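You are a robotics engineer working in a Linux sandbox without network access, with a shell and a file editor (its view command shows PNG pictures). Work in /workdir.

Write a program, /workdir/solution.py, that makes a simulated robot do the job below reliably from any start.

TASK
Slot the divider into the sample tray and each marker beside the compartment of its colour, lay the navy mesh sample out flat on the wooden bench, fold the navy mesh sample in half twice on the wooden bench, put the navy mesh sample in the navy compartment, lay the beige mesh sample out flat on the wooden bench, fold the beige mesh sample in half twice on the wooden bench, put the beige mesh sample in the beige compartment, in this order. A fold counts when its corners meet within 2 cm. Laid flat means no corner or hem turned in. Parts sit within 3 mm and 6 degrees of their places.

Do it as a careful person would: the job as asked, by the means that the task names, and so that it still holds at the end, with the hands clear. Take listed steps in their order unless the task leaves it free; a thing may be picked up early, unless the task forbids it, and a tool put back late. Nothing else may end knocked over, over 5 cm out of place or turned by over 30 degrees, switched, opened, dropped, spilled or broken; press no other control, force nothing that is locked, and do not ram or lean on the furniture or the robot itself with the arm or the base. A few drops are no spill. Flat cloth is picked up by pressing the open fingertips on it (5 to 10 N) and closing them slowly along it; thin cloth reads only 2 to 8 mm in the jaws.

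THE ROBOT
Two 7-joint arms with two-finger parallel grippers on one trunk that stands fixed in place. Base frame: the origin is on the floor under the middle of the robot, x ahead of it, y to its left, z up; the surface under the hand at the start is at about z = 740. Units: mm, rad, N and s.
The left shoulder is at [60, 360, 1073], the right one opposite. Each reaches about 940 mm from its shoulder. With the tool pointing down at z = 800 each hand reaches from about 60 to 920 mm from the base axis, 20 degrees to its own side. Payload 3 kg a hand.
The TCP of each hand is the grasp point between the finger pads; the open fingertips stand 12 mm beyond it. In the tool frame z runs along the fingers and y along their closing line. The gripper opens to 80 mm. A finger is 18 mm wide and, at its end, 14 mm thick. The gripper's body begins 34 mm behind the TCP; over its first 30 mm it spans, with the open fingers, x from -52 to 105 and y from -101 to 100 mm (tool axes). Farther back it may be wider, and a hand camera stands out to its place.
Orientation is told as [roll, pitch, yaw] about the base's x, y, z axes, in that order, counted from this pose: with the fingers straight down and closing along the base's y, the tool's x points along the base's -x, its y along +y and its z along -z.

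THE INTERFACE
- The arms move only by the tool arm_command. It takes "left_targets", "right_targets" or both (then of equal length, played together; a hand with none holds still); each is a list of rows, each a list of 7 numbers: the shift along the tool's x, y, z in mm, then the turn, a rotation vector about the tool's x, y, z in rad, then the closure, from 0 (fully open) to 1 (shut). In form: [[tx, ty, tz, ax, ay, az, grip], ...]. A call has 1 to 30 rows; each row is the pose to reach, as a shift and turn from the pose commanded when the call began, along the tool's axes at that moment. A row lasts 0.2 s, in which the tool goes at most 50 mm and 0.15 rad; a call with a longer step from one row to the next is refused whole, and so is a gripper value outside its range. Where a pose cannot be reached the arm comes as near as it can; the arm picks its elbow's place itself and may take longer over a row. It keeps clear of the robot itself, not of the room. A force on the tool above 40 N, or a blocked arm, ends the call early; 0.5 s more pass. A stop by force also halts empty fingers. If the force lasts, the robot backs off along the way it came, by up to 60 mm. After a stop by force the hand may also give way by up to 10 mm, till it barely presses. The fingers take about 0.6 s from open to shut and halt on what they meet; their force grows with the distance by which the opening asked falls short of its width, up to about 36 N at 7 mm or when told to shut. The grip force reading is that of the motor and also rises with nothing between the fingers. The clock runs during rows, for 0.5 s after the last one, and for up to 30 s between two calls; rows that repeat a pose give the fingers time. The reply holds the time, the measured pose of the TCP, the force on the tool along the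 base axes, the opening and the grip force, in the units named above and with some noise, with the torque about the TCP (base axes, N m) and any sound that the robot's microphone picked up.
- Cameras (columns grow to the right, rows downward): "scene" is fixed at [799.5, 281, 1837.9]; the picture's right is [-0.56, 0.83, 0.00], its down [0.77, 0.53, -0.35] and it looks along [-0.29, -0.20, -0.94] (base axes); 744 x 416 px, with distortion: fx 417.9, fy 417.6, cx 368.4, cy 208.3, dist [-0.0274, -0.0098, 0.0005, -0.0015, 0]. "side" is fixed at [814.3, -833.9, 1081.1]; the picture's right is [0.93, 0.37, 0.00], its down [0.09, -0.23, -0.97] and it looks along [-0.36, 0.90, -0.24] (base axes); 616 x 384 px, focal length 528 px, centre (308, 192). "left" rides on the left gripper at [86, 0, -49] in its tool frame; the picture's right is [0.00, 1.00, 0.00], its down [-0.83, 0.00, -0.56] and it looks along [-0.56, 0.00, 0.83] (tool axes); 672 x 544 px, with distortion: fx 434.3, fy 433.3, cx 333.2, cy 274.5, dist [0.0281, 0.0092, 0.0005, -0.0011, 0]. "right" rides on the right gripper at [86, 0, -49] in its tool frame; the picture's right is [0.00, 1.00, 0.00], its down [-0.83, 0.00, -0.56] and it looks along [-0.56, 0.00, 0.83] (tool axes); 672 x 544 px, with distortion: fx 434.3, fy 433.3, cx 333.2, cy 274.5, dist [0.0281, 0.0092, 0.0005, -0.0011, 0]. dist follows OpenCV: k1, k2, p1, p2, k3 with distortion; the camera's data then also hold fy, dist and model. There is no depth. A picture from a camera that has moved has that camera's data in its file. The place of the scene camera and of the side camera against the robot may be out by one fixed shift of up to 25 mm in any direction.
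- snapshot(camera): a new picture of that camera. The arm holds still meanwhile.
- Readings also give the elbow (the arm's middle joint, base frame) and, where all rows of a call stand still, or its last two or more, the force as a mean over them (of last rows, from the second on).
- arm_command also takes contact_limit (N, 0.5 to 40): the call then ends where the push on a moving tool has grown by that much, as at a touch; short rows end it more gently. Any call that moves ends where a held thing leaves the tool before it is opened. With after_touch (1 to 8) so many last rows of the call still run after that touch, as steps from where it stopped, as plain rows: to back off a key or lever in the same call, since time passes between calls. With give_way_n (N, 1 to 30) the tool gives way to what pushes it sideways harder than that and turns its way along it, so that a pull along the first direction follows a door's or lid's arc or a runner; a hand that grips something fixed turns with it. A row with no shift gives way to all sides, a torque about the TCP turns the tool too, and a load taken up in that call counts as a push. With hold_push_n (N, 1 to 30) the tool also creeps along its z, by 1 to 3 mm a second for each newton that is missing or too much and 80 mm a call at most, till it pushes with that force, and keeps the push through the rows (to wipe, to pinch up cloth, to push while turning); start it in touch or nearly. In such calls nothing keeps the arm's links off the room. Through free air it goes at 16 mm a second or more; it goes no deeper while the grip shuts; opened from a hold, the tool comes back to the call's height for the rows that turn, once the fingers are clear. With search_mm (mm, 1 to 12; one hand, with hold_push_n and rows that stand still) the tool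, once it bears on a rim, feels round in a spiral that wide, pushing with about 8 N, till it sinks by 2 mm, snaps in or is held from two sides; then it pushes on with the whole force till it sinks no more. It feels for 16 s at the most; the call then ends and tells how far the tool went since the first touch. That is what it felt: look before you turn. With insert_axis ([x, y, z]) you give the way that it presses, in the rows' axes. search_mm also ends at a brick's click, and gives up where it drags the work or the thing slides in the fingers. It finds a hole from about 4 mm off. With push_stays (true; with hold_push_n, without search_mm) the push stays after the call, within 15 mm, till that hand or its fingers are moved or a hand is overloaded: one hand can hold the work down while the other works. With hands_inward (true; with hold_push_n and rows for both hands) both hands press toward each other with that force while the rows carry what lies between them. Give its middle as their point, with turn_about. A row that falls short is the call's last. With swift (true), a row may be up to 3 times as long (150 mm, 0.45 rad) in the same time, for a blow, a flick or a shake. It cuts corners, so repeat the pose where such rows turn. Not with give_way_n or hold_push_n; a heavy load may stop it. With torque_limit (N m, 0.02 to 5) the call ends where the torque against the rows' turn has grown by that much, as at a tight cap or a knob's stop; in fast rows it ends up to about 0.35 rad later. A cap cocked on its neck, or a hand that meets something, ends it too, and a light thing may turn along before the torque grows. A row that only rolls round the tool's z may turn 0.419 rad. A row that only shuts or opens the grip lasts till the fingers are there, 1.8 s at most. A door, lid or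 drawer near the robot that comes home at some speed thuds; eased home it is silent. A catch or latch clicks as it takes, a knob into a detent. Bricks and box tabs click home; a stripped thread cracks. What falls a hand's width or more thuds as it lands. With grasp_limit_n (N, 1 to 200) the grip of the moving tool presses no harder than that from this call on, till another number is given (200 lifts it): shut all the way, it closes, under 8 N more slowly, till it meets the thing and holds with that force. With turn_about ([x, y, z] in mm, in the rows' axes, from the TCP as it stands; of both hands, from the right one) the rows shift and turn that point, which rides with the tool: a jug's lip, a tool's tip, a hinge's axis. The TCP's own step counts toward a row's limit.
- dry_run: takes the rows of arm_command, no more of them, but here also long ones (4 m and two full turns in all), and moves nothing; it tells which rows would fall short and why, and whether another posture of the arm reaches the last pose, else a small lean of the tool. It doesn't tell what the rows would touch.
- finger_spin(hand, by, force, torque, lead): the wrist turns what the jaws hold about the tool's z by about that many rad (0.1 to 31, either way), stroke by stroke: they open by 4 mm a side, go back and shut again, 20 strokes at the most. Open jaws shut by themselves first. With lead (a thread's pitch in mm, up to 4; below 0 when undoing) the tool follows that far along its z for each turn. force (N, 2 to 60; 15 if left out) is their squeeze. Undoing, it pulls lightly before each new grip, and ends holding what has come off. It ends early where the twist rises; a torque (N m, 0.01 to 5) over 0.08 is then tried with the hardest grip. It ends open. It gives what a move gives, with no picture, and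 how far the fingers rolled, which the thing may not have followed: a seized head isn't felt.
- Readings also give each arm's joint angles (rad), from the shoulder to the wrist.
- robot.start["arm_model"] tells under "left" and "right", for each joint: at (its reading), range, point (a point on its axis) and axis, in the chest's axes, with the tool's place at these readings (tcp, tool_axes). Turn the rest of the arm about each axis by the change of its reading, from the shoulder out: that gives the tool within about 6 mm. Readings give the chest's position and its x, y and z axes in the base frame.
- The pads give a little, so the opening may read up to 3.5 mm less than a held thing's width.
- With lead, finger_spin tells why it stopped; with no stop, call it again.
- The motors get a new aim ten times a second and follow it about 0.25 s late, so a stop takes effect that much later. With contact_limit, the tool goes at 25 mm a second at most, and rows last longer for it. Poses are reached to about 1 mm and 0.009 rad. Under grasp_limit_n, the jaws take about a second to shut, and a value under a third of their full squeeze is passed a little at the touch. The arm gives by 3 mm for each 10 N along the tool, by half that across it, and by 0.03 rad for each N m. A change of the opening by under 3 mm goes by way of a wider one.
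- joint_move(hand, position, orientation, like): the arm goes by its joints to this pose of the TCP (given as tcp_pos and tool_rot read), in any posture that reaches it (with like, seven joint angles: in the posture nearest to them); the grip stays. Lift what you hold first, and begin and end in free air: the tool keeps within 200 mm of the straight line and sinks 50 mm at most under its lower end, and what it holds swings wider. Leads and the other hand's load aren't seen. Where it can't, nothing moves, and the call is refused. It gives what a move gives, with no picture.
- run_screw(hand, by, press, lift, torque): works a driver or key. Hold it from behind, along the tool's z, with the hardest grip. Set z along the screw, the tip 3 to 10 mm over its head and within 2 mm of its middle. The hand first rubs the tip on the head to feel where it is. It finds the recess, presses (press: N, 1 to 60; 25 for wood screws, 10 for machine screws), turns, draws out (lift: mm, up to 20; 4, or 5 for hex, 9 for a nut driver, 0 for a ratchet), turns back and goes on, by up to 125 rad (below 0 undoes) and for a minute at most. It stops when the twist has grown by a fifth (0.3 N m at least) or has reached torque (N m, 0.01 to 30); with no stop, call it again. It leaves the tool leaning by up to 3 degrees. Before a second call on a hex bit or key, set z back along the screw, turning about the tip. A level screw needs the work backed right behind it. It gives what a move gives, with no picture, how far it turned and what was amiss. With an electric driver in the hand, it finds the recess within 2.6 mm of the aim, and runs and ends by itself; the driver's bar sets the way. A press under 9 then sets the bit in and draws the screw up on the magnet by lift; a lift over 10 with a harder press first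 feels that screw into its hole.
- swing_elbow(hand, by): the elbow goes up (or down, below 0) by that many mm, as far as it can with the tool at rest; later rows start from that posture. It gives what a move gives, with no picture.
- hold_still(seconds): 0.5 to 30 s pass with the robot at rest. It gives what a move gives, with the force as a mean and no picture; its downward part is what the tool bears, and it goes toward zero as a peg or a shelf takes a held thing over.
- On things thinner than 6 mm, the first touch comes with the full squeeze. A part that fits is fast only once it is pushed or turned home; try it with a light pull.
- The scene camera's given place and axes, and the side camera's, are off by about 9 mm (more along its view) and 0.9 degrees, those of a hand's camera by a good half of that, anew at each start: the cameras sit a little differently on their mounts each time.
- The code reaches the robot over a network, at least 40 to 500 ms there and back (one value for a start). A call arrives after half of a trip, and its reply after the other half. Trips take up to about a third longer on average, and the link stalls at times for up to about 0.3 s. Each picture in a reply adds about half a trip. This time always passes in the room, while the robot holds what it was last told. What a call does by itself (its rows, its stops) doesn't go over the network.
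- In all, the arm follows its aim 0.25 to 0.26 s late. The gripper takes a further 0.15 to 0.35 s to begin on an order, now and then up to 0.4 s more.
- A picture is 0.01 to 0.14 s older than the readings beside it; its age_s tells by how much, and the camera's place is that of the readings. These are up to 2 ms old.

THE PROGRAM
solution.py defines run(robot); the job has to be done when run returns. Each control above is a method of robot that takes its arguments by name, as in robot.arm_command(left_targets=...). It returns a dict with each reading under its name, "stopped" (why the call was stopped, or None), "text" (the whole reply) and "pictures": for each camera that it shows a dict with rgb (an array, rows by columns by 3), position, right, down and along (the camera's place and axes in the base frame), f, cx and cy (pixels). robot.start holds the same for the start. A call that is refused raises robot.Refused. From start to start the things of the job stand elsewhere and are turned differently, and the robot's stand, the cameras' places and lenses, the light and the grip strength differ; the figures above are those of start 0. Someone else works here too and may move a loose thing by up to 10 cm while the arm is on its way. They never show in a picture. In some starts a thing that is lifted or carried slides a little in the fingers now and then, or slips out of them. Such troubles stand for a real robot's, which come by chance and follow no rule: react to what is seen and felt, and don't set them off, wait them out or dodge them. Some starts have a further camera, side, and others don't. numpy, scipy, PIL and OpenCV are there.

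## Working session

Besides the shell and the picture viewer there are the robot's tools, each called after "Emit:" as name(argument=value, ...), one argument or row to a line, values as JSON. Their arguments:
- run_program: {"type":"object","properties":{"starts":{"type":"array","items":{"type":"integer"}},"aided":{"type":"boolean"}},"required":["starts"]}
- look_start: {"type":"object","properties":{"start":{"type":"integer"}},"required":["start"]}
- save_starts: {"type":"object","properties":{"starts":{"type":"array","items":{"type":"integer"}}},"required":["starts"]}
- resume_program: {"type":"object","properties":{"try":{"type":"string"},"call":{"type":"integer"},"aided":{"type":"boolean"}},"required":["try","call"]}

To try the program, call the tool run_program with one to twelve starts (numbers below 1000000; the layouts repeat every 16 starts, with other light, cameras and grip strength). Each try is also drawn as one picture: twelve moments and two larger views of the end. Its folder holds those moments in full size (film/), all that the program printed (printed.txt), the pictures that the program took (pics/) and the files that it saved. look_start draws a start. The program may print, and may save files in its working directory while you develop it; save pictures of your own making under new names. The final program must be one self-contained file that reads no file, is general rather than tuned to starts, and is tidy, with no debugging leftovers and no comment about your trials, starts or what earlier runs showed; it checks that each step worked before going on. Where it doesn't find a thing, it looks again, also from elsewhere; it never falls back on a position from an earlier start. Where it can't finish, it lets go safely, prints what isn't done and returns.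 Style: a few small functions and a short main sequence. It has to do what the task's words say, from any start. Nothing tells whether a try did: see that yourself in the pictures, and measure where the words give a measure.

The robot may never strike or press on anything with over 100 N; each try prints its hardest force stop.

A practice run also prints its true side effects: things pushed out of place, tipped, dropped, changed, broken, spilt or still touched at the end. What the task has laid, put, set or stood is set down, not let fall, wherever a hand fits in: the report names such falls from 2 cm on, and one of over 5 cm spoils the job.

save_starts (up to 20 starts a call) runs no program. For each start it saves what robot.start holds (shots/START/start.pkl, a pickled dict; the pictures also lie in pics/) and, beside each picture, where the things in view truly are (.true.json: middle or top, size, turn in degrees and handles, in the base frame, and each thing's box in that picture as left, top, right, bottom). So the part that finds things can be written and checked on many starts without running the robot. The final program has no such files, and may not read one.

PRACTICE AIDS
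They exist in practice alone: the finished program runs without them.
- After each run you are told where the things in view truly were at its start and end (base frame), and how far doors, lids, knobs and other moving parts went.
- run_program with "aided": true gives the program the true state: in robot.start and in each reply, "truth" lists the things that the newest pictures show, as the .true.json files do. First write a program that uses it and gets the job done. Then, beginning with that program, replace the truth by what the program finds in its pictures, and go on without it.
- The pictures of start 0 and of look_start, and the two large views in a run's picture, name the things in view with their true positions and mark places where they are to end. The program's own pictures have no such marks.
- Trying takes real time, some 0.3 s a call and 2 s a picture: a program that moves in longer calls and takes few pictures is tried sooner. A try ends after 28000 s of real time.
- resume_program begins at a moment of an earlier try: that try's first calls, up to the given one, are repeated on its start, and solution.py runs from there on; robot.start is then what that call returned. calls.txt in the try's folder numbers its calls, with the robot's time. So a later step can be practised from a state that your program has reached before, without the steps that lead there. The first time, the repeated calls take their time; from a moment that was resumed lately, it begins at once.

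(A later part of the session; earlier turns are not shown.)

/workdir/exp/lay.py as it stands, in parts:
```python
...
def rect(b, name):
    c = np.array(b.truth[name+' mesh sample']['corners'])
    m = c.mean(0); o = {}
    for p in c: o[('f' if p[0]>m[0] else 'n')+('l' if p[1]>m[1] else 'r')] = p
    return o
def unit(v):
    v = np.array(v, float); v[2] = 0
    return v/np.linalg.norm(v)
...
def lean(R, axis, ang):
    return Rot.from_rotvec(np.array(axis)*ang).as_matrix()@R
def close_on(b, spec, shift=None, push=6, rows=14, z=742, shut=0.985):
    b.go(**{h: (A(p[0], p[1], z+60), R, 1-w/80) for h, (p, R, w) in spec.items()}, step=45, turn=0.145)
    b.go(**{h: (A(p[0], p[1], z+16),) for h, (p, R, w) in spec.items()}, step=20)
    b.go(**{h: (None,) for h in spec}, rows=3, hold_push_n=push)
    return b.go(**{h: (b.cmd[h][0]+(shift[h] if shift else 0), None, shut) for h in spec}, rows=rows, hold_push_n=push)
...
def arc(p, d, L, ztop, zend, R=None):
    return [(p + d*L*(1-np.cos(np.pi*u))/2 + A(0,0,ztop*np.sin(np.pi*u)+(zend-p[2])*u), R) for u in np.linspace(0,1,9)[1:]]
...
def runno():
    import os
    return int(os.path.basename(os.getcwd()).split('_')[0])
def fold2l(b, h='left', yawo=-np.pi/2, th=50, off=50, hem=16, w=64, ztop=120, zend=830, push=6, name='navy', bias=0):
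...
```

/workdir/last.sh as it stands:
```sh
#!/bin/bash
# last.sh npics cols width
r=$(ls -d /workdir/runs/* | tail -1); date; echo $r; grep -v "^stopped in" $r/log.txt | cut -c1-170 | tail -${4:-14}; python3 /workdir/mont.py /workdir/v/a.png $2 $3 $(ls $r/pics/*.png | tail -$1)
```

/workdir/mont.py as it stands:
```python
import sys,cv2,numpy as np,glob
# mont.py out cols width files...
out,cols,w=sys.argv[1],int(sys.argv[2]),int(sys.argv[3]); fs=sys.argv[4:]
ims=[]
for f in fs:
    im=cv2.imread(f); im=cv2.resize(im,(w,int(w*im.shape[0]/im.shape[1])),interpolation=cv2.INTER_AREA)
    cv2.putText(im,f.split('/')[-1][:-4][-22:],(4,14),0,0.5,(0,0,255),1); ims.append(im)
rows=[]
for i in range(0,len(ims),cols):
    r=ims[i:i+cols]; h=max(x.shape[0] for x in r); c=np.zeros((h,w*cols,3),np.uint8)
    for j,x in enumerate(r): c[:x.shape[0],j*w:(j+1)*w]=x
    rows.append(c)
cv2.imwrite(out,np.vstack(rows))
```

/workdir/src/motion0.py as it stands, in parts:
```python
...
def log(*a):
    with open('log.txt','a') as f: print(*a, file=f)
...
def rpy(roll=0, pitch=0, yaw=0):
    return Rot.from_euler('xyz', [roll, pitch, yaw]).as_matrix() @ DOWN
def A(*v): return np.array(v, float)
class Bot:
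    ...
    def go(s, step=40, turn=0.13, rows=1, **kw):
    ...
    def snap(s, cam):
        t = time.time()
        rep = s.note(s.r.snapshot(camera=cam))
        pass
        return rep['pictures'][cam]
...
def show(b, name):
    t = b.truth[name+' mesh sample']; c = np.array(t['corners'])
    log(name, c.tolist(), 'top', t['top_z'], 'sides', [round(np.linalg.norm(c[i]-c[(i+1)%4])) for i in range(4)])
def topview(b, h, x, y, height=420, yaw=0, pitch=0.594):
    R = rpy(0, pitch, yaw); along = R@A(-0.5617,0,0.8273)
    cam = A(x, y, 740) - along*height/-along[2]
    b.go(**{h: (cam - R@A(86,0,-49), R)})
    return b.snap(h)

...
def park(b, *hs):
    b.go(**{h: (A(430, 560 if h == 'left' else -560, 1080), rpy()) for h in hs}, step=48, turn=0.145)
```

View /workdir/v/a.png

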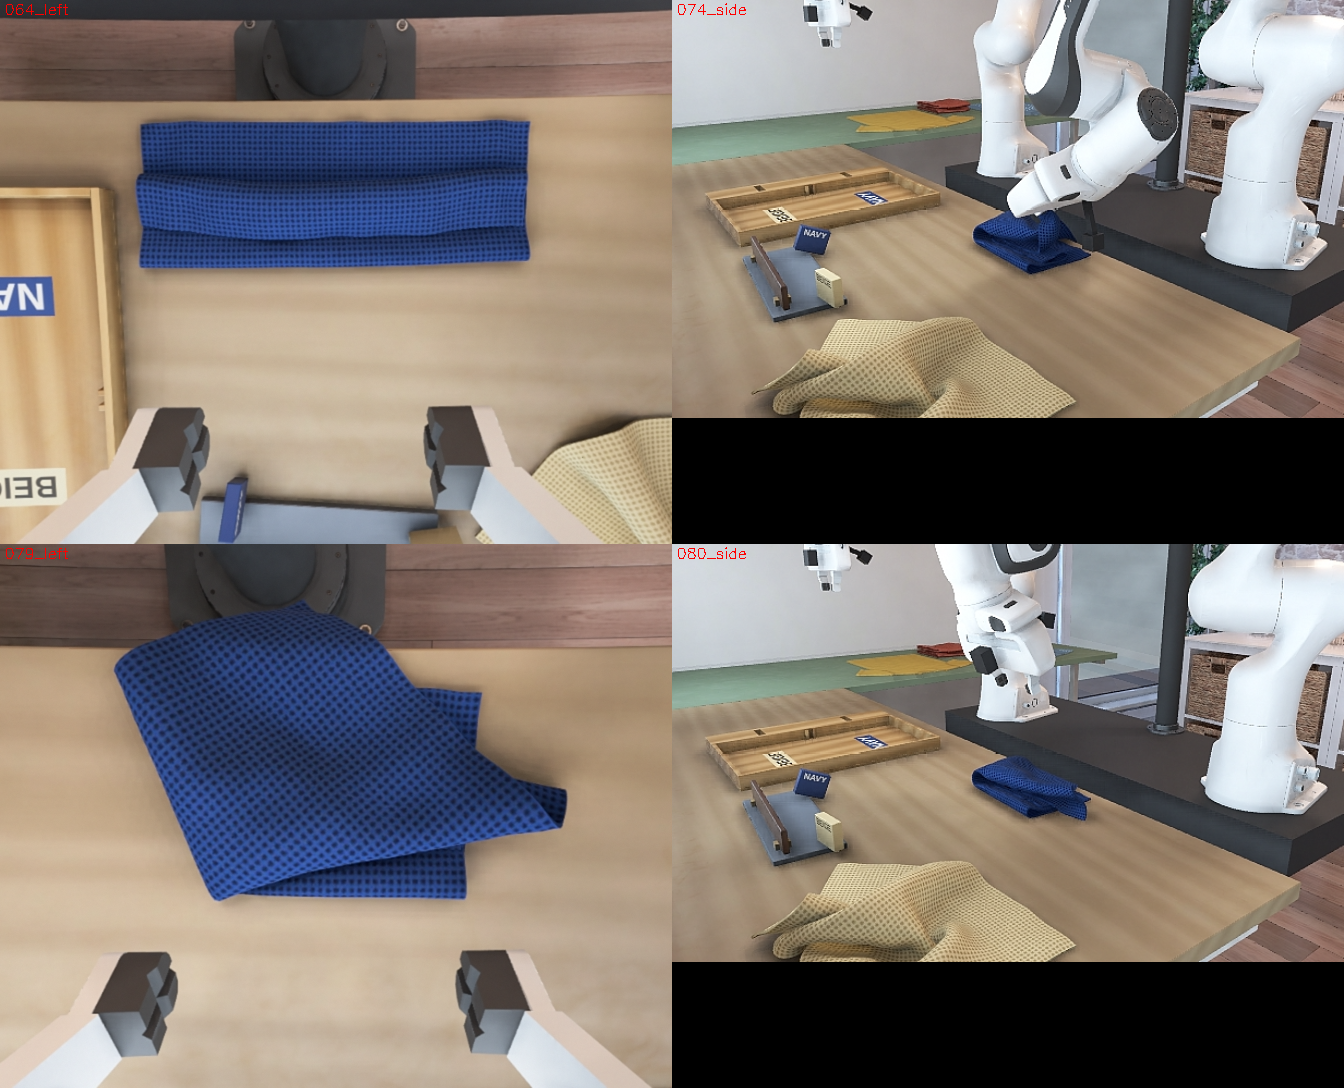

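```bash
cd /workdir; cat >> exp/lay.py <<'EOF'
def fold1l(b, th=45, off=85, hem=14, w=50, side=38, ztop=105, zend=802, name='navy'):
    c = rect(b,name)
    e = unit(c['fl']-c['fr']); n = A(e[1],-e[0],0); yaw = np.arctan2(n[1],n[0])
    R = rpy(0,0,yaw); H = ('left','right')
    b.go(left=(c['fl']+A(0,0,180),R), right=(c['fr']+A(0,0,180),R), turn=0.145, step=48)
    close_on(b, {'right': (c['fr']+e*side-n*hem, R, w), 'left': (c['fl']-e*side-n*hem, R, w)}, shift={'right': e*(w/2-6), 'left': -e*(w/2-6)})
    W = np.dot(c['fl']-c['nl'], n)
    b.go(**{h: [(p, lean(R, e, -np.radians(th)*min(1,(i+1)/7))) for i,(p,_) in enumerate(arc(b.cmd[h][0], -n, W-hem-off, ztop, zend))] for h in H}, step=30)
    b.snap('side')
    b.go(left=(None,None,0.3), right=(None,None,0.3))
    b.go(**{h:[(b.cmd[h][0]+A(0,0,50),),(b.cmd[h][0]+n*30+A(0,0,120),R)] for h in H}, step=25)
    m = sum(c.values())/4
    park(b,'right'); topview(b,'left',m[0]-40,m[1],330,pitch=0.5); show(b,name)
EOF
cat > exp/e8.py <<'EOF'
def run(robot):
    b = Bot(robot); t0=time.time()
    k = runno()-13
    fold1l(b, **[dict(th=45,off=85,zend=802), dict(th=35,off=80,zend=790), dict(th=55,off=95,zend=818)][k])
    fold2l(b, **[dict(th=45,off=90,zend=812), dict(th=35,off=85,zend=802), dict(th=55,off=100,zend=828)][k])
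    log(time.time()-t0)
EOF
cat src/motion0.py exp/lay.py exp/e8.py > solution.py
```

```text
(no output)
```

Emit:
resume_program(
  try="009_start5",
  call=34,
  aided=true,
)

```text
start 5: the program ran to its end; ended at 135 s after 25 calls; force stops 0; side effects: none; picture: runs/013_start5/film.png
truly, at the start (base frame, mm): tray divider middle [758.0, -1.0, 767.0], turned -94.0 degrees; navy marker middle [673.0, -82.0, 770.0], turned -8.0 degrees; beige marker middle [709.0, 122.0, 770.0], turned -82.0 degrees; navy mesh sample middle [406.0, 356.0, 756.0]; wooden bench top [673.0, -210.0, 740.0], turned -90.0 degrees; navy compartment top [453.0, -319.0, 746.0], turned -90.0 degrees; beige mesh sample middle [724.0, 351.0, 756.0]; beige compartment top [653.0, -319.0, 746.0], turned -90.0 degrees; sample tray middle [553.0, -350.0, 755.0], turned -90.0 degrees; divider rest middle [728.0, 1.0, 749.0], turned -94.0 degrees
truly, at the end (base frame, mm): tray divider middle [758.0, -1.0, 767.0], turned -94.0 degrees; navy marker middle [665.0, -81.0, 769.0], turned -6.0 degrees; beige marker middle [709.0, 122.0, 770.0], turned -82.0 degrees; navy mesh sample middle [357.0, 95.0, 752.0]; wooden bench top [673.0, -210.0, 740.0], turned -90.0 degrees; navy compartment top [453.0, -319.0, 746.0], turned -90.0 degrees; beige mesh sample middle [724.0, 351.0, 756.0]; beige compartment top [653.0, -319.0, 746.0], turned -90.0 degrees; sample tray middle [553.0, -350.0, 755.0], turned -90.0 degrees; divider rest middle [728.0, 1.0, 749.0], turned -94.0 degrees
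```

Emit:
resume_program(
  try="009_start5",
  call=34,
  aided=true,
)

```text
start 5: the program ran to its end; ended at 126 s after 25 calls; force stops 0; side effects: none; picture: runs/014_start5/film.png
truly, at the start (base frame, mm): tray divider middle [758.0, -1.0, 767.0], turned -94.0 degrees; navy marker middle [673.0, -82.0, 770.0], turned -8.0 degrees; beige marker middle [709.0, 122.0, 770.0], turned -82.0 degrees; navy mesh sample middle [406.0, 356.0, 756.0]; wooden bench top [673.0, -210.0, 740.0], turned -90.0 degrees; navy compartment top [453.0, -319.0, 746.0], turned -90.0 degrees; beige mesh sample middle [724.0, 351.0, 756.0]; beige compartment top [653.0, -319.0, 746.0], turned -90.0 degrees; sample tray middle [553.0, -350.0, 755.0], turned -90.0 degrees; divider rest middle [728.0, 1.0, 749.0], turned -94.0 degrees
truly, at the end (base frame, mm): tray divider middle [758.0, -1.0, 767.0], turned -94.0 degrees; navy marker middle [665.0, -81.0, 769.0], turned -6.0 degrees; beige marker middle [709.0, 122.0, 770.0], turned -82.0 degrees; navy mesh sample middle [369.0, 24.0, 748.0]; wooden bench top [673.0, -210.0, 740.0], turned -90.0 degrees; navy compartment top [453.0, -319.0, 746.0], turned -90.0 degrees; beige mesh sample middle [724.0, 351.0, 756.0]; beige compartment top [653.0, -319.0, 746.0], turned -90.0 degrees; sample tray middle [553.0, -350.0, 755.0], turned -90.0 degrees; divider rest middle [728.0, 1.0, 749.0], turned -94.0 degrees
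```

Emit:
resume_program(
  try="009_start5",
  call=34,
  aided=true,
)

```text
start 5: the program ran to its end; ended at 135 s after 25 calls; force stops 0; side effects: none; picture: runs/015_start5/film.png
truly, at the start (base frame, mm): tray divider middle [758.0, -1.0, 767.0], turned -94.0 degrees; navy marker middle [673.0, -82.0, 770.0], turned -8.0 degrees; beige marker middle [709.0, 122.0, 770.0], turned -82.0 degrees; navy mesh sample middle [406.0, 356.0, 756.0]; wooden bench top [673.0, -210.0, 740.0], turned -90.0 degrees; navy compartment top [453.0, -319.0, 746.0], turned -90.0 degrees; beige mesh sample middle [724.0, 351.0, 756.0]; beige compartment top [653.0, -319.0, 746.0], turned -90.0 degrees; sample tray middle [553.0, -350.0, 755.0], turned -90.0 degrees; divider rest middle [728.0, 1.0, 749.0], turned -94.0 degrees
truly, at the end (base frame, mm): tray divider middle [758.0, -1.0, 767.0], turned -94.0 degrees; navy marker middle [665.0, -81.0, 769.0], turned -6.0 degrees; beige marker middle [709.0, 122.0, 770.0], turned -82.0 degrees; navy mesh sample middle [367.0, 81.0, 754.0]; wooden bench top [673.0, -210.0, 740.0], turned -90.0 degrees; navy compartment top [453.0, -319.0, 746.0], turned -90.0 degrees; beige mesh sample middle [724.0, 351.0, 756.0]; beige compartment top [653.0, -319.0, 746.0], turned -90.0 degrees; sample tray middle [553.0, -350.0, 755.0], turned -90.0 degrees; divider rest middle [728.0, 1.0, 749.0], turned -94.0 degrees
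```

```bash
cd /workdir; for r in runs/01[345]_start5; do echo $r; grep -E "^navy|SHORT|stop" $r/log.txt | cut -c1-200; done; python3 mont.py v/a.png 4 480 $(for r in runs/01[345]_start5; do ls $r/pics/*.png | tail -5 | head -4; done)
```

```text
runs/013_start5
navy [[285.0, 211.0, 745.0], [289.0, -164.0, 742.0], [432.0, -164.0, 750.0], [431.0, 214.0, 746.0]] top 767.0 sides [375, 143, 378, 146]
navy [[267.0, -31.0, 753.0], [427.0, 20.0, 748.0], [437.0, 208.0, 745.0], [289.0, 214.0, 745.0]] top 791.0 sides [168, 188, 148, 246]
runs/014_start5
navy [[285.0, 211.0, 745.0], [288.0, -164.0, 742.0], [429.0, -164.0, 753.0], [428.0, 214.0, 750.0]] top 768.0 sides [375, 141, 378, 143]
    SHORT left [-19. -55. -16.] [2.855, -1.166, -1.604, 1.965, -1.042, 1.47, 0.559] [-0.094, 0.154, -1.062] 
    SHORT left [ -18.  -54. -136.] [2.857, -1.211, -1.585, 1.962, -1.079, 1.503, 0.567] [-0.094, 0.154, -1.072] 
    SHORT left [ -19.  -54. -179.] [2.857, -1.25, -1.569, 1.962, -1.114, 1.524, 0.581] [-0.092, 0.148, -1.072] 
    SHORT left [   2.   52. -117.] [1.653, -1.429, -1.658, 2.819, -1.433, 0.841, -0.319] [0.002, -0.588, -1.567] 
    SHORT left [ -0.  40. 120.] [1.656, -1.428, -1.656, 2.817, -1.431, 0.843, -0.316] [0.0, -0.584, -1.565] 
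navy [[285.0, 211.0, 745.0], [288.0, -164.0, 742.0], [429.0, -164.0, 753.0], [428.0, 214.0, 750.0]] top 768.0 sides [375, 141, 378, 143]
runs/015_start5
navy [[287.0, 211.0, 745.0], [290.0, -163.0, 742.0], [437.0, -164.0, 744.0], [434.0, 214.0, 742.0]] top 767.0 sides [374, 147, 378, 147]
navy [[273.0, -44.0, 756.0], [429.0, 1.0, 750.0], [439.0, 204.0, 742.0], [290.0, 210.0, 745.0]] top 800.0 sides [162, 203, 149, 255]
```

View /workdir/v/a.png

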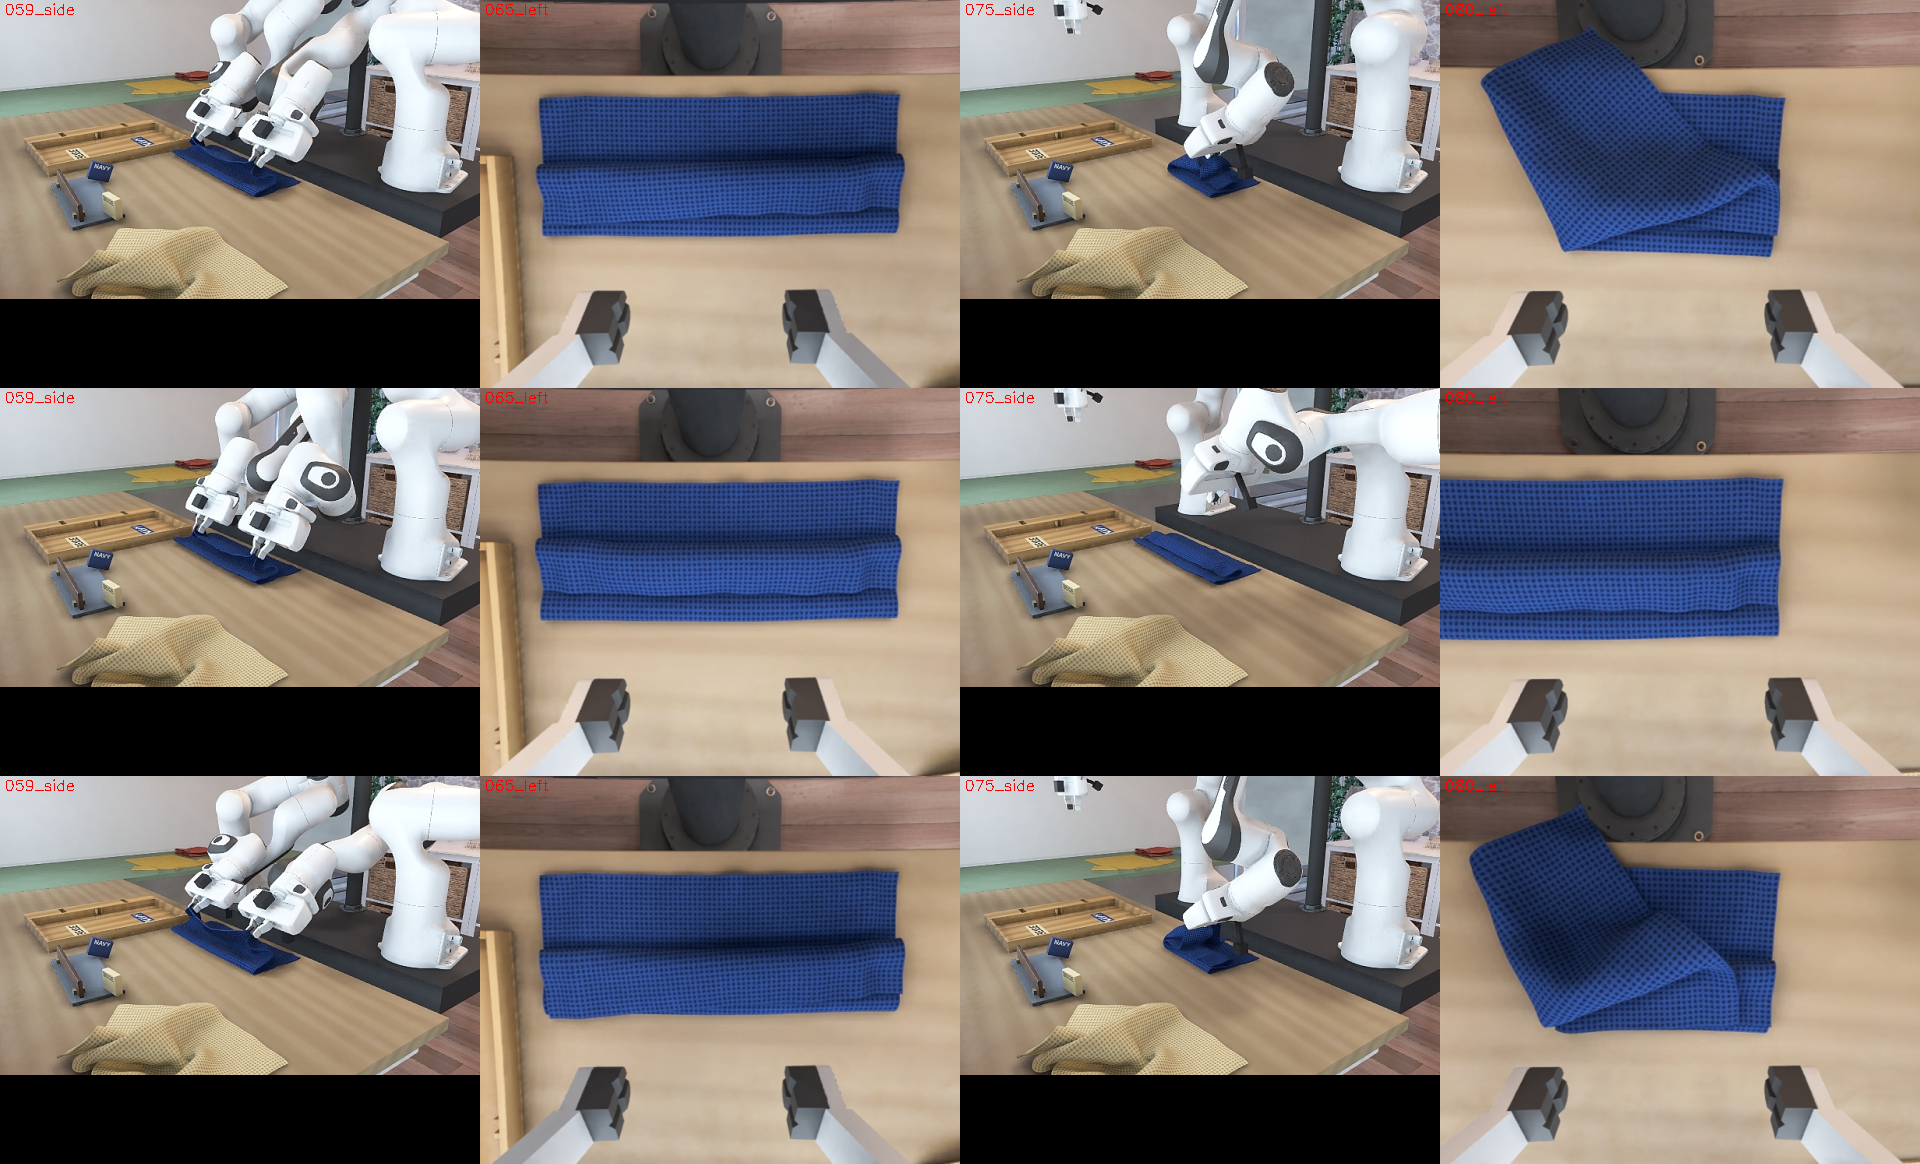

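```bash
cd /workdir; cat >> exp/lay.py <<'EOF'
LOW = [(0.04,25),(0.13,55),(0.3,75),(0.5,68),(0.68,35),(0.8,16),(1.0,13)]
def fold1c(b, mode, off=50, spread=12, name='navy', prof=LOW):
    c = rect(b,name)
    e = unit(c['fl']-c['fr']); n = A(e[1],-e[0],0); yaw = np.arctan2(n[1],n[0])
    H = ('left','right'); S = {'left':1,'right':-1}; C = {'left':c['fl'],'right':c['fr']}
    y0, y1, w, side, hem, sh = {'diag': (135,90,44,27,27,0), 'perp': (0,0,50,38,14,19), 'par': (90,90,50,14,36,0)}[mode]
    R0 = {h: rpy(0,0,yaw-S[h]*np.radians(y0)) for h in H}; R1 = {h: rpy(0,0,yaw-S[h]*np.radians(y1)) for h in H}
    b.go(**{h:(C[h]+A(0,0,180),R0[h]) for h in H}, turn=0.145, step=48)
    close_on(b, {h: (C[h]-S[h]*e*side-n*hem, R0[h], w) for h in H}, shift={h: -S[h]*e*sh for h in H})
    W = np.dot(c['fl']-c['nl'], n); L = W-hem-off
    b.go(**{h: [(b.cmd[h][0]-n*L*u+A(0,0,z)+S[h]*e*spread*min(1,u*3), R1[h] if u>0.2 else R0[h]) for u,z in prof] for h in H}, step=25)
    b.snap('side'); b.snap('left')
    b.go(left=(None,None,0.3), right=(None,None,0.3))
    b.go(**{h:[(b.cmd[h][0]-n*15+A(0,0,30),),(b.cmd[h][0]-n*15+A(0,0,120),)] for h in H}, step=25)
    m = sum(c.values())/4
    park(b,'right'); topview(b,'left',m[0]-40,m[1],330,pitch=0.5); show(b,name)
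EOF
cat > exp/e8.py <<'EOF'
def run(robot):
    b = Bot(robot); t0=time.time()
    k = runno()-16
    fold1c(b, **[dict(mode='diag',off=50,spread=4), dict(mode='perp',off=75,spread=5), dict(mode='par',off=55,spread=2)][k])
    log(time.time()-t0)
EOF
cat src/motion0.py exp/lay.py exp/e8.py > solution.py
```

```text
(no output)
```

Emit:
resume_program(
  try="009_start5",
  call=34,
  aided=true,
)

```text
start 5: the program ran to its end; ended at 105 s after 13 calls; force stops 0; side effects: none; picture: runs/016_start5/film.png
truly, at the start (base frame, mm): tray divider middle [758.0, -1.0, 767.0], turned -94.0 degrees; navy marker middle [673.0, -82.0, 770.0], turned -8.0 degrees; beige marker middle [709.0, 122.0, 770.0], turned -82.0 degrees; navy mesh sample middle [406.0, 356.0, 756.0]; wooden bench top [673.0, -210.0, 740.0], turned -90.0 degrees; navy compartment top [453.0, -319.0, 746.0], turned -90.0 degrees; beige mesh sample middle [724.0, 351.0, 756.0]; beige compartment top [653.0, -319.0, 746.0], turned -90.0 degrees; sample tray middle [553.0, -350.0, 755.0], turned -90.0 degrees; divider rest middle [728.0, 1.0, 749.0], turned -94.0 degrees
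truly, at the end (base frame, mm): tray divider middle [758.0, -1.0, 767.0], turned -94.0 degrees; navy marker middle [665.0, -81.0, 769.0], turned -6.0 degrees; beige marker middle [709.0, 122.0, 770.0], turned -82.0 degrees; navy mesh sample middle [394.0, 3.0, 746.0]; wooden bench top [673.0, -210.0, 740.0], turned -90.0 degrees; navy compartment top [453.0, -319.0, 746.0], turned -90.0 degrees; beige mesh sample middle [724.0, 351.0, 756.0]; beige compartment top [653.0, -319.0, 746.0], turned -90.0 degrees; sample tray middle [553.0, -350.0, 755.0], turned -90.0 degrees; divider rest middle [728.0, 1.0, 749.0], turned -94.0 degrees
```

Emit:
resume_program(
  try="009_start5",
  call=34,
  aided=true,
)

```text
start 5: the program ran to its end; ended at 102 s after 13 calls; force stops 0; side effects: none; picture: runs/017_start5/film.png
truly, at the start (base frame, mm): tray divider middle [758.0, -1.0, 767.0], turned -94.0 degrees; navy marker middle [673.0, -82.0, 770.0], turned -8.0 degrees; beige marker middle [709.0, 122.0, 770.0], turned -82.0 degrees; navy mesh sample middle [406.0, 356.0, 756.0]; wooden bench top [673.0, -210.0, 740.0], turned -90.0 degrees; navy compartment top [453.0, -319.0, 746.0], turned -90.0 degrees; beige mesh sample middle [724.0, 351.0, 756.0]; beige compartment top [653.0, -319.0, 746.0], turned -90.0 degrees; sample tray middle [553.0, -350.0, 755.0], turned -90.0 degrees; divider rest middle [728.0, 1.0, 749.0], turned -94.0 degrees
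truly, at the end (base frame, mm): tray divider middle [758.0, -1.0, 767.0], turned -94.0 degrees; navy marker middle [665.0, -81.0, 769.0], turned -6.0 degrees; beige marker middle [709.0, 122.0, 770.0], turned -82.0 degrees; navy mesh sample middle [347.0, 30.0, 746.0]; wooden bench top [673.0, -210.0, 740.0], turned -90.0 degrees; navy compartment top [453.0, -319.0, 746.0], turned -90.0 degrees; beige mesh sample middle [724.0, 351.0, 756.0]; beige compartment top [653.0, -319.0, 746.0], turned -90.0 degrees; sample tray middle [553.0, -350.0, 755.0], turned -90.0 degrees; divider rest middle [728.0, 1.0, 749.0], turned -94.0 degrees
```

Emit:
resume_program(
  try="009_start5",
  call=34,
  aided=true,
)

```text
start 5: the program ran to its end; ended at 108 s after 13 calls; force stops 0; side effects: none; picture: runs/018_start5/film.png
truly, at the start (base frame, mm): tray divider middle [758.0, -1.0, 767.0], turned -94.0 degrees; navy marker middle [673.0, -82.0, 770.0], turned -8.0 degrees; beige marker middle [709.0, 122.0, 770.0], turned -82.0 degrees; navy mesh sample middle [406.0, 356.0, 756.0]; wooden bench top [673.0, -210.0, 740.0], turned -90.0 degrees; navy compartment top [453.0, -319.0, 746.0], turned -90.0 degrees; beige mesh sample middle [724.0, 351.0, 756.0]; beige compartment top [653.0, -319.0, 746.0], turned -90.0 degrees; sample tray middle [553.0, -350.0, 755.0], turned -90.0 degrees; divider rest middle [728.0, 1.0, 749.0], turned -94.0 degrees
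truly, at the end (base frame, mm): tray divider middle [758.0, -1.0, 767.0], turned -94.0 degrees; navy marker middle [665.0, -81.0, 769.0], turned -6.0 degrees; beige marker middle [709.0, 122.0, 770.0], turned -82.0 degrees; navy mesh sample middle [344.0, 24.0, 746.0]; wooden bench top [673.0, -210.0, 740.0], turned -90.0 degrees; navy compartment top [453.0, -319.0, 746.0], turned -90.0 degrees; beige mesh sample middle [724.0, 351.0, 756.0]; beige compartment top [653.0, -319.0, 746.0], turned -90.0 degrees; sample tray middle [553.0, -350.0, 755.0], turned -90.0 degrees; divider rest middle [728.0, 1.0, 749.0], turned -94.0 degrees
```

```bash
cd /workdir; for r in runs/01[678]_start5; do echo $r; sed -n 5,6p $r/log.txt | cut -c1-170; grep -E "^navy|SHORT|stop" $r/log.txt | cut -c1-200; done; python3 mont.py v/a.png 3 560 $(for r in runs/01[678]_start5; do ls $r/pics/*.png | tail -3; done)
```

```text
runs/016_start5
  call 11.2s t=89.5  ('left', [550.5, 178.9, 755.4], [-0.4, -2.0, 7.1], 0.0) ('right', [552.5, -143.0, 755.4], [0.1, 2.3, 5.8], 4.4)
  call 17.2s t=94.1  ('left', [334.8, 184.0, 764.8], [0.4, 0.3, -0.7], 0.0) ('right', [337.2, -148.0, 765.2], [0.7, -0.3, -0.3], 4.3)
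navy [[262.0, -153.0, 741.0], [342.0, -188.0, 751.0], [585.0, 88.0, 748.0], [320.0, 220.0, 744.0]] top 769.0 sides [88, 368, 296, 377]
runs/017_start5
  call 13.2s t=88.8  ('left', [563.5, 151.4, 755.7], [-0.6, 1.0, 6.9], 4.8) ('right', [566.0, -115.2, 755.5], [-0.6, -1.3, 6.1], 4.9)
  call 15.2s t=92.3  ('left', [359.2, 154.4, 765.8], [0.6, -1.4, -0.2], 4.8) ('right', [361.9, -119.5, 765.7], [-0.3, 1.7, -0.1], 4.9)
navy [[255.0, 213.0, 745.0], [259.0, -157.0, 740.0], [414.0, -156.0, 754.0], [415.0, 216.0, 749.0]] top 766.0 sides [370, 156, 372, 160]
runs/018_start5
  call 29.5s t=94.0  ('left', [541.2, 193.4, 756.6], [-0.2, -0.8, 6.4], 4.9) ('right', [543.4, -157.6, 755.3], [0.8, 0.7, 7.1], 4.4)
  call 15.4s t=97.4  ('left', [340.0, 195.0, 767.9], [1.3, -2.3, 3.8], 4.9) ('right', [342.0, -159.0, 765.6], [0.1, 1.1, 3.6], 4.2)
navy [[268.0, 212.0, 744.0], [263.0, -159.0, 742.0], [417.0, -164.0, 755.0], [415.0, 214.0, 745.0]] top 765.0 sides [371, 155, 378, 147]
```

View /workdir/v/a.png

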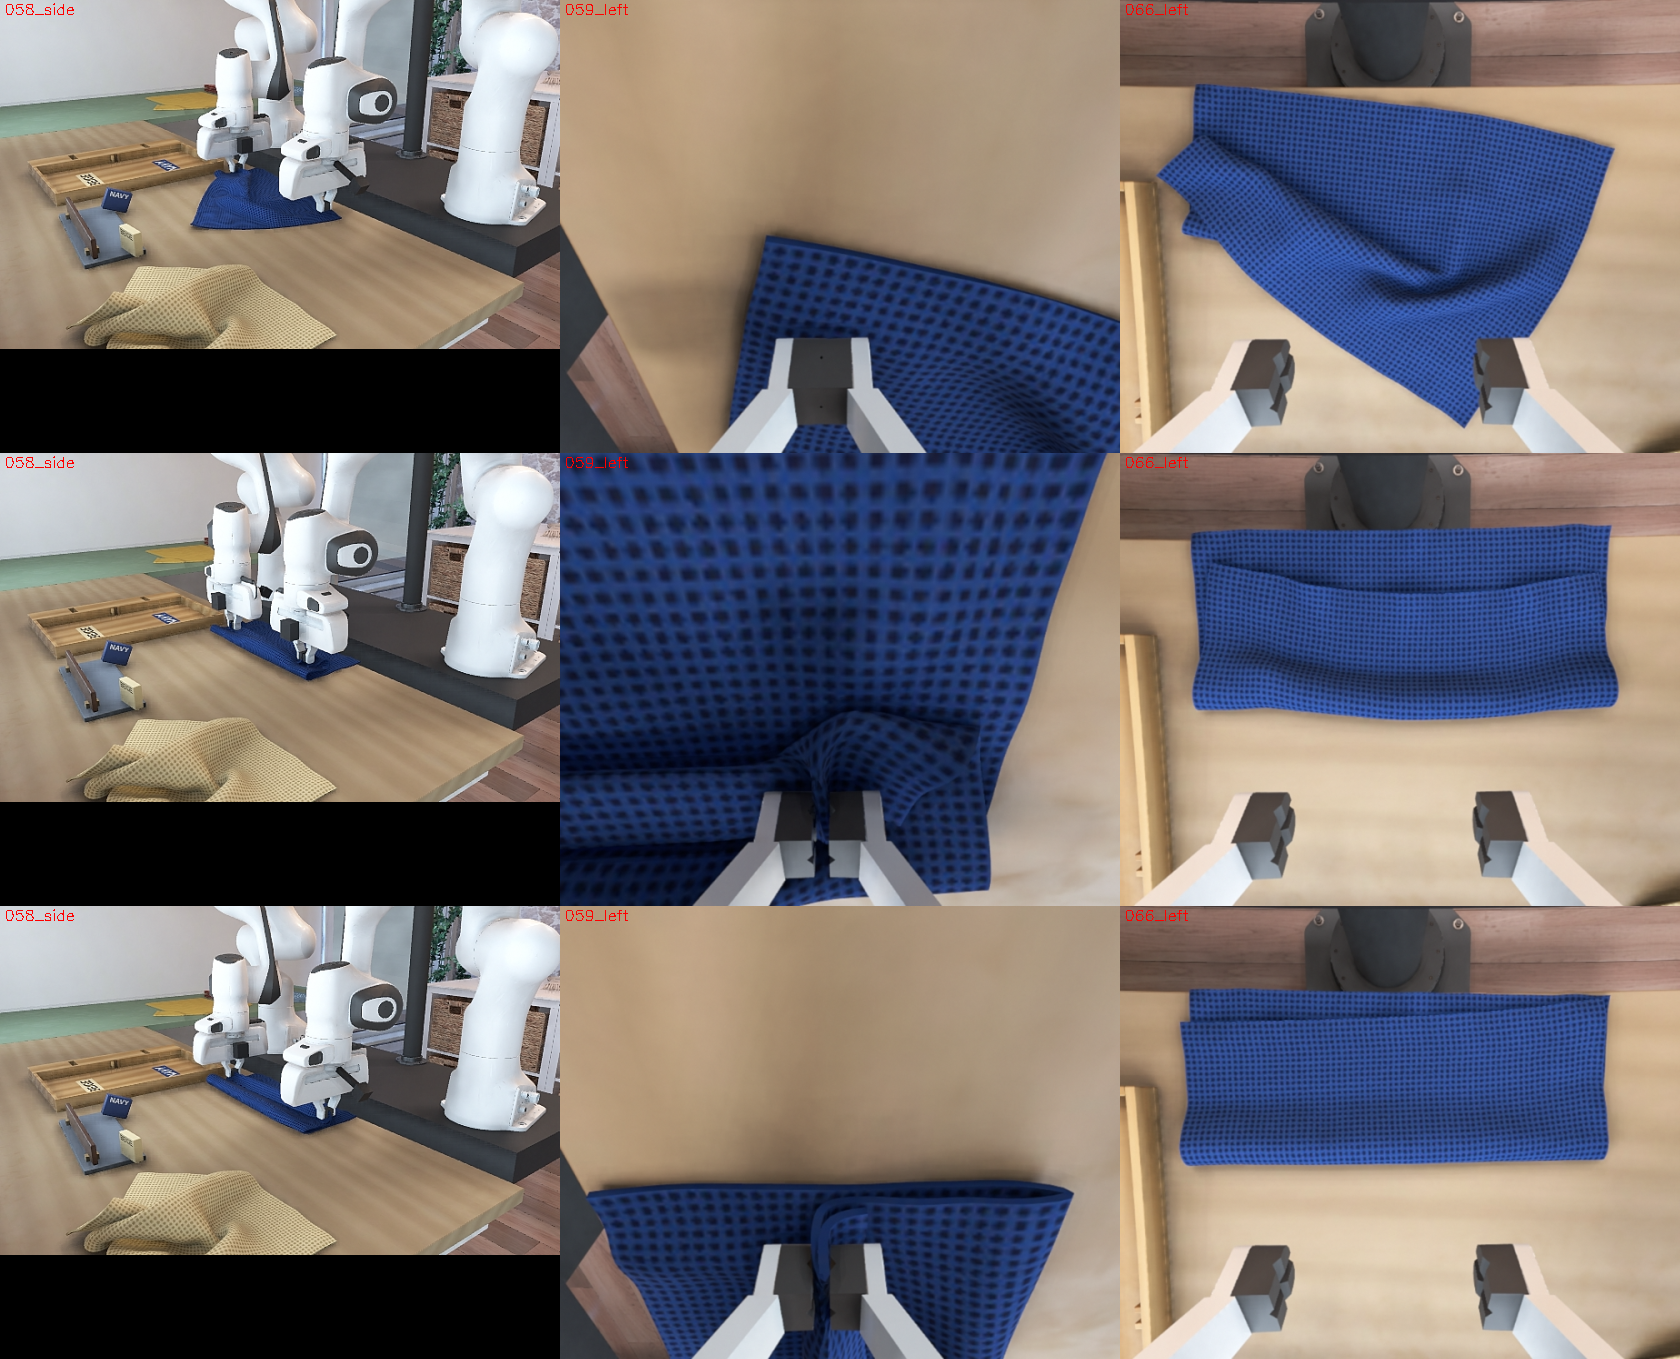

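```bash
cd /workdir; cat >> exp/lay.py <<'EOF'
MID = [(0.03,30),(0.12,70),(0.28,100),(0.48,108),(0.66,80),(0.82,42),(0.92,24),(1.0,20)]
def fold1p(b, off=62, spread=2, name='navy', prof=MID, w=50, side=14, hem=36):
    c = rect(b,name)
    e = unit(c['fl']-c['fr']); n = A(e[1],-e[0],0); yaw = np.arctan2(n[1],n[0])
    H = ('left','right'); S = {'left':1,'right':-1}; C = {'left':c['fl'],'right':c['fr']}
    R = {h: rpy(0,0,yaw-S[h]*np.pi/2) for h in H}
    b.go(**{h:(C[h]+A(0,0,180),R[h]) for h in H}, turn=0.145, step=48)
    close_on(b, {h: (C[h]-S[h]*e*side-n*hem, R[h], w) for h in H}, shift={h: -n*(w/2-3) for h in H})
    path = {}
    for h in H:
        p = b.cmd[h][0]; q = c['n'+h[0]]+n*off-S[h]*e*(side-spread); q[2] = p[2]
        path[h] = [(p+(q-p)*u+A(0,0,z),) for u,z in prof]
    b.go(**path, step=25)
    b.snap('side'); b.snap('left')
    b.go(left=(None,None,0.3), right=(None,None,0.3))
    b.go(**{h:[(b.cmd[h][0]+A(0,0,30),),(b.cmd[h][0]+A(0,0,120),)] for h in H}, step=25)
    m = sum(c.values())/4
    park(b,'right'); topview(b,'left',m[0]-40,m[1],330,pitch=0.5); show(b,name)
MID2 = [(0.03,35),(0.12,85),(0.28,125),(0.48,135),(0.66,100),(0.82,55),(0.92,36),(1.0,32)]
def fold2p(b, mode='par', off=65, w=64, push=6, name='navy', bias=0, prof=MID2, h='left', th=0):
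    c = rect(b,name)
    e = unit(c['fl']-c['fr']); n = A(e[1],-e[0],0); yaw = np.arctan2(n[1],n[0])
    R = rpy(0,0,yaw+(0 if mode=='par' else -np.pi/2))
    hem = w/2+12 if mode=='par' else 14
    m = (c['fr']+c['nr'])/2+e*hem+n*bias
    b.go(**{h:(m+A(0,0,180),R)}, turn=0.145, step=48)
    close_on(b, {h: (m, R, w)}, push=push, z=746, shift={h: e*(w/2-4)*(mode=='par')}); b.snap(h)
    p = b.cmd[h][0]; q = (c['fl']+c['nl'])/2-e*off+n*bias; q[2] = p[2]
    b.go(**{h:[(p+(q-p)*u+A(0,0,z), lean(R,n,-np.radians(th)*u)) for u,z in prof]}, step=25); b.snap('side'); b.snap(h)
    b.go(**{h:(None,None,0.1)})
    p = b.cmd[h][0]
    b.go(**{h:[(p+A(0,0,40),),(p+A(0,0,120),R)]}, step=20)
    m = sum(c.values())/4
    topview(b,'left',m[0]+10,m[1]+90,280,pitch=0.4); show(b,name)
EOF
cat > exp/e8.py <<'EOF'
def run(robot):
    b = Bot(robot); t0=time.time()
    fold1p(b)
    fold2p(b, off=80)
    log(time.time()-t0)
EOF
cat src/motion0.py exp/lay.py exp/e8.py > solution.py
```

```text
(no output)
```

Emit:
resume_program(
  try="009_start5",
  call=34,
  aided=true,
)

```text
start 5: the program ran to its end; ended at 123 s after 26 calls; force stops 0; side effects: none; picture: runs/019_start5/film.png
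truly, at the start (base frame, mm): tray divider middle [758.0, -1.0, 767.0], turned -94.0 degrees; navy marker middle [673.0, -82.0, 770.0], turned -8.0 degrees; beige marker middle [709.0, 122.0, 770.0], turned -82.0 degrees; navy mesh sample middle [406.0, 356.0, 756.0]; wooden bench top [673.0, -210.0, 740.0], turned -90.0 degrees; navy compartment top [453.0, -319.0, 746.0], turned -90.0 degrees; beige mesh sample middle [724.0, 351.0, 756.0]; beige compartment top [653.0, -319.0, 746.0], turned -90.0 degrees; sample tray middle [553.0, -350.0, 755.0], turned -90.0 degrees; divider rest middle [728.0, 1.0, 749.0], turned -94.0 degrees
truly, at the end (base frame, mm): tray divider middle [758.0, -1.0, 767.0], turned -94.0 degrees; navy marker middle [665.0, -81.0, 769.0], turned -6.0 degrees; beige marker middle [709.0, 122.0, 770.0], turned -82.0 degrees; navy mesh sample middle [350.0, 124.0, 752.0]; wooden bench top [673.0, -210.0, 740.0], turned -90.0 degrees; navy compartment top [453.0, -319.0, 746.0], turned -90.0 degrees; beige mesh sample middle [724.0, 351.0, 756.0]; beige compartment top [653.0, -319.0, 746.0], turned -90.0 degrees; sample tray middle [553.0, -350.0, 755.0], turned -90.0 degrees; divider rest middle [728.0, 1.0, 749.0], turned -94.0 degrees
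```

```bash
cd /workdir; ./last.sh 7 4 480 22; grep -n snapshot runs/019_start5/calls.txt | tail -7
```

```text
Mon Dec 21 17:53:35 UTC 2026
/workdir/runs/019_start5
  call 4.7s t=80.7  ('left', [575.7, 206.7, 927.3], [-0.2, 0.6, 0.3], 56.3) ('right', [577.0, -174.3, 922.6], [0.0, -0.2, -0.4], 56.0)
  call 2.9s t=83.2  ('left', [540.2, 193.7, 801.1], [0.3, 0.6, -0.2], 50.2) ('right', [542.8, -157.5, 803.0], [-0.4, 0.3, 0.2], 50.2)
  call 3.0s t=84.5  ('left', [540.9, 193.3, 757.1], [-0.4, 0.5, 0.0], 50.2) ('right', [543.5, -158.1, 759.1], [-0.2, -0.6, 0.2], 50.2)
  call 3.7s t=85.7  ('left', [541.3, 193.4, 755.4], [-1.1, 1.8, 7.0], 50.2) ('right', [543.4, -157.9, 755.4], [-1.5, -0.6, 4.8], 50.0)
  call 11.2s t=89.2  ('left', [520.2, 193.7, 756.3], [1.5, 0.3, 6.9], 7.1) ('right', [522.7, -157.5, 755.4], [2.7, 0.5, 7.0], 4.1)
  call 15.1s t=92.8  ('left', [345.7, 194.4, 773.5], [0.1, 0.0, 0.7], 4.9) ('right', [347.4, -151.2, 772.8], [-0.7, 0.6, -0.5], 4.3)
  call 6.5s t=95.1  ('left', [345.2, 194.3, 773.2], [-0.3, -0.3, -0.9], 56.2) ('right', [347.4, -151.2, 773.0], [-0.2, 0.2, 0.0], 55.7)
  call 4.0s t=97.0  ('left', [345.2, 194.8, 893.5], [0.2, 0.0, 0.0], 56.2) ('right', [347.2, -151.6, 891.8], [0.8, 0.1, 0.3], 55.7)
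  call 3.8s t=99.8  ('right', [426.3, -560.6, 1078.3], [0.1, -0.1, 1.1], 55.7)
  call 4.2s t=103.1  ('left', [410.3, 19.1, 983.1], [0.6, 0.3, 0.0], 56.2)
navy [[272.0, 207.0, 745.0], [287.0, -163.0, 742.0], [433.0, -162.0, 749.0], [416.0, 217.0, 749.0]] top 769.0 sides [370, 146, 379, 144]
  call 2.1s t=105.0  ('left', [356.7, -118.2, 923.2], [0.5, -0.3, 0.6], 56.2)
  call 1.5s t=106.3  ('left', [357.5, -118.6, 802.2], [-0.3, 1.0, 0.1], 64.4)
  call 2.6s t=107.5  ('left', [357.7, -118.7, 760.6], [-1.6, 2.3, 7.5], 64.4)
  call 3.5s t=108.8  ('left', [357.6, -118.6, 760.8], [0.5, 2.1, 6.2], 64.4)
  call 16.0s t=112.2  ('left', [356.7, -91.8, 761.0], [-0.3, -1.8, 6.6], 11.8)
  call 26.6s t=116.9  ('left', [345.7, 133.4, 790.3], [0.4, -0.8, 0.5], 11.4)
  call 9.8s t=119.2  ('left', [345.9, 133.2, 790.4], [0.0, 0.1, -0.2], 71.8)
  call 6.3s t=121.0  ('left', [346.4, 133.1, 911.1], [-0.2, 0.5, -0.5], 71.8)
  call 1.6s t=122.5  ('left', [365.5, 115.2, 940.1], [0.5, -0.9, 0.3], 71.8)
navy [[278.0, 212.0, 752.0], [273.0, 30.0, 758.0], [420.0, 36.0, 746.0], [421.0, 213.0, 765.0]] top 777.0 sides [182, 148, 178, 144]
146.1829845905304
41:41 93.0 s snapshot
42:42 93.2 s snapshot
47:47 103.2 s snapshot
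53:53 112.4 s snapshot
55:55 117.0 s snapshot
56:56 117.5 s snapshot
60:60 122.6 s snapshot
```

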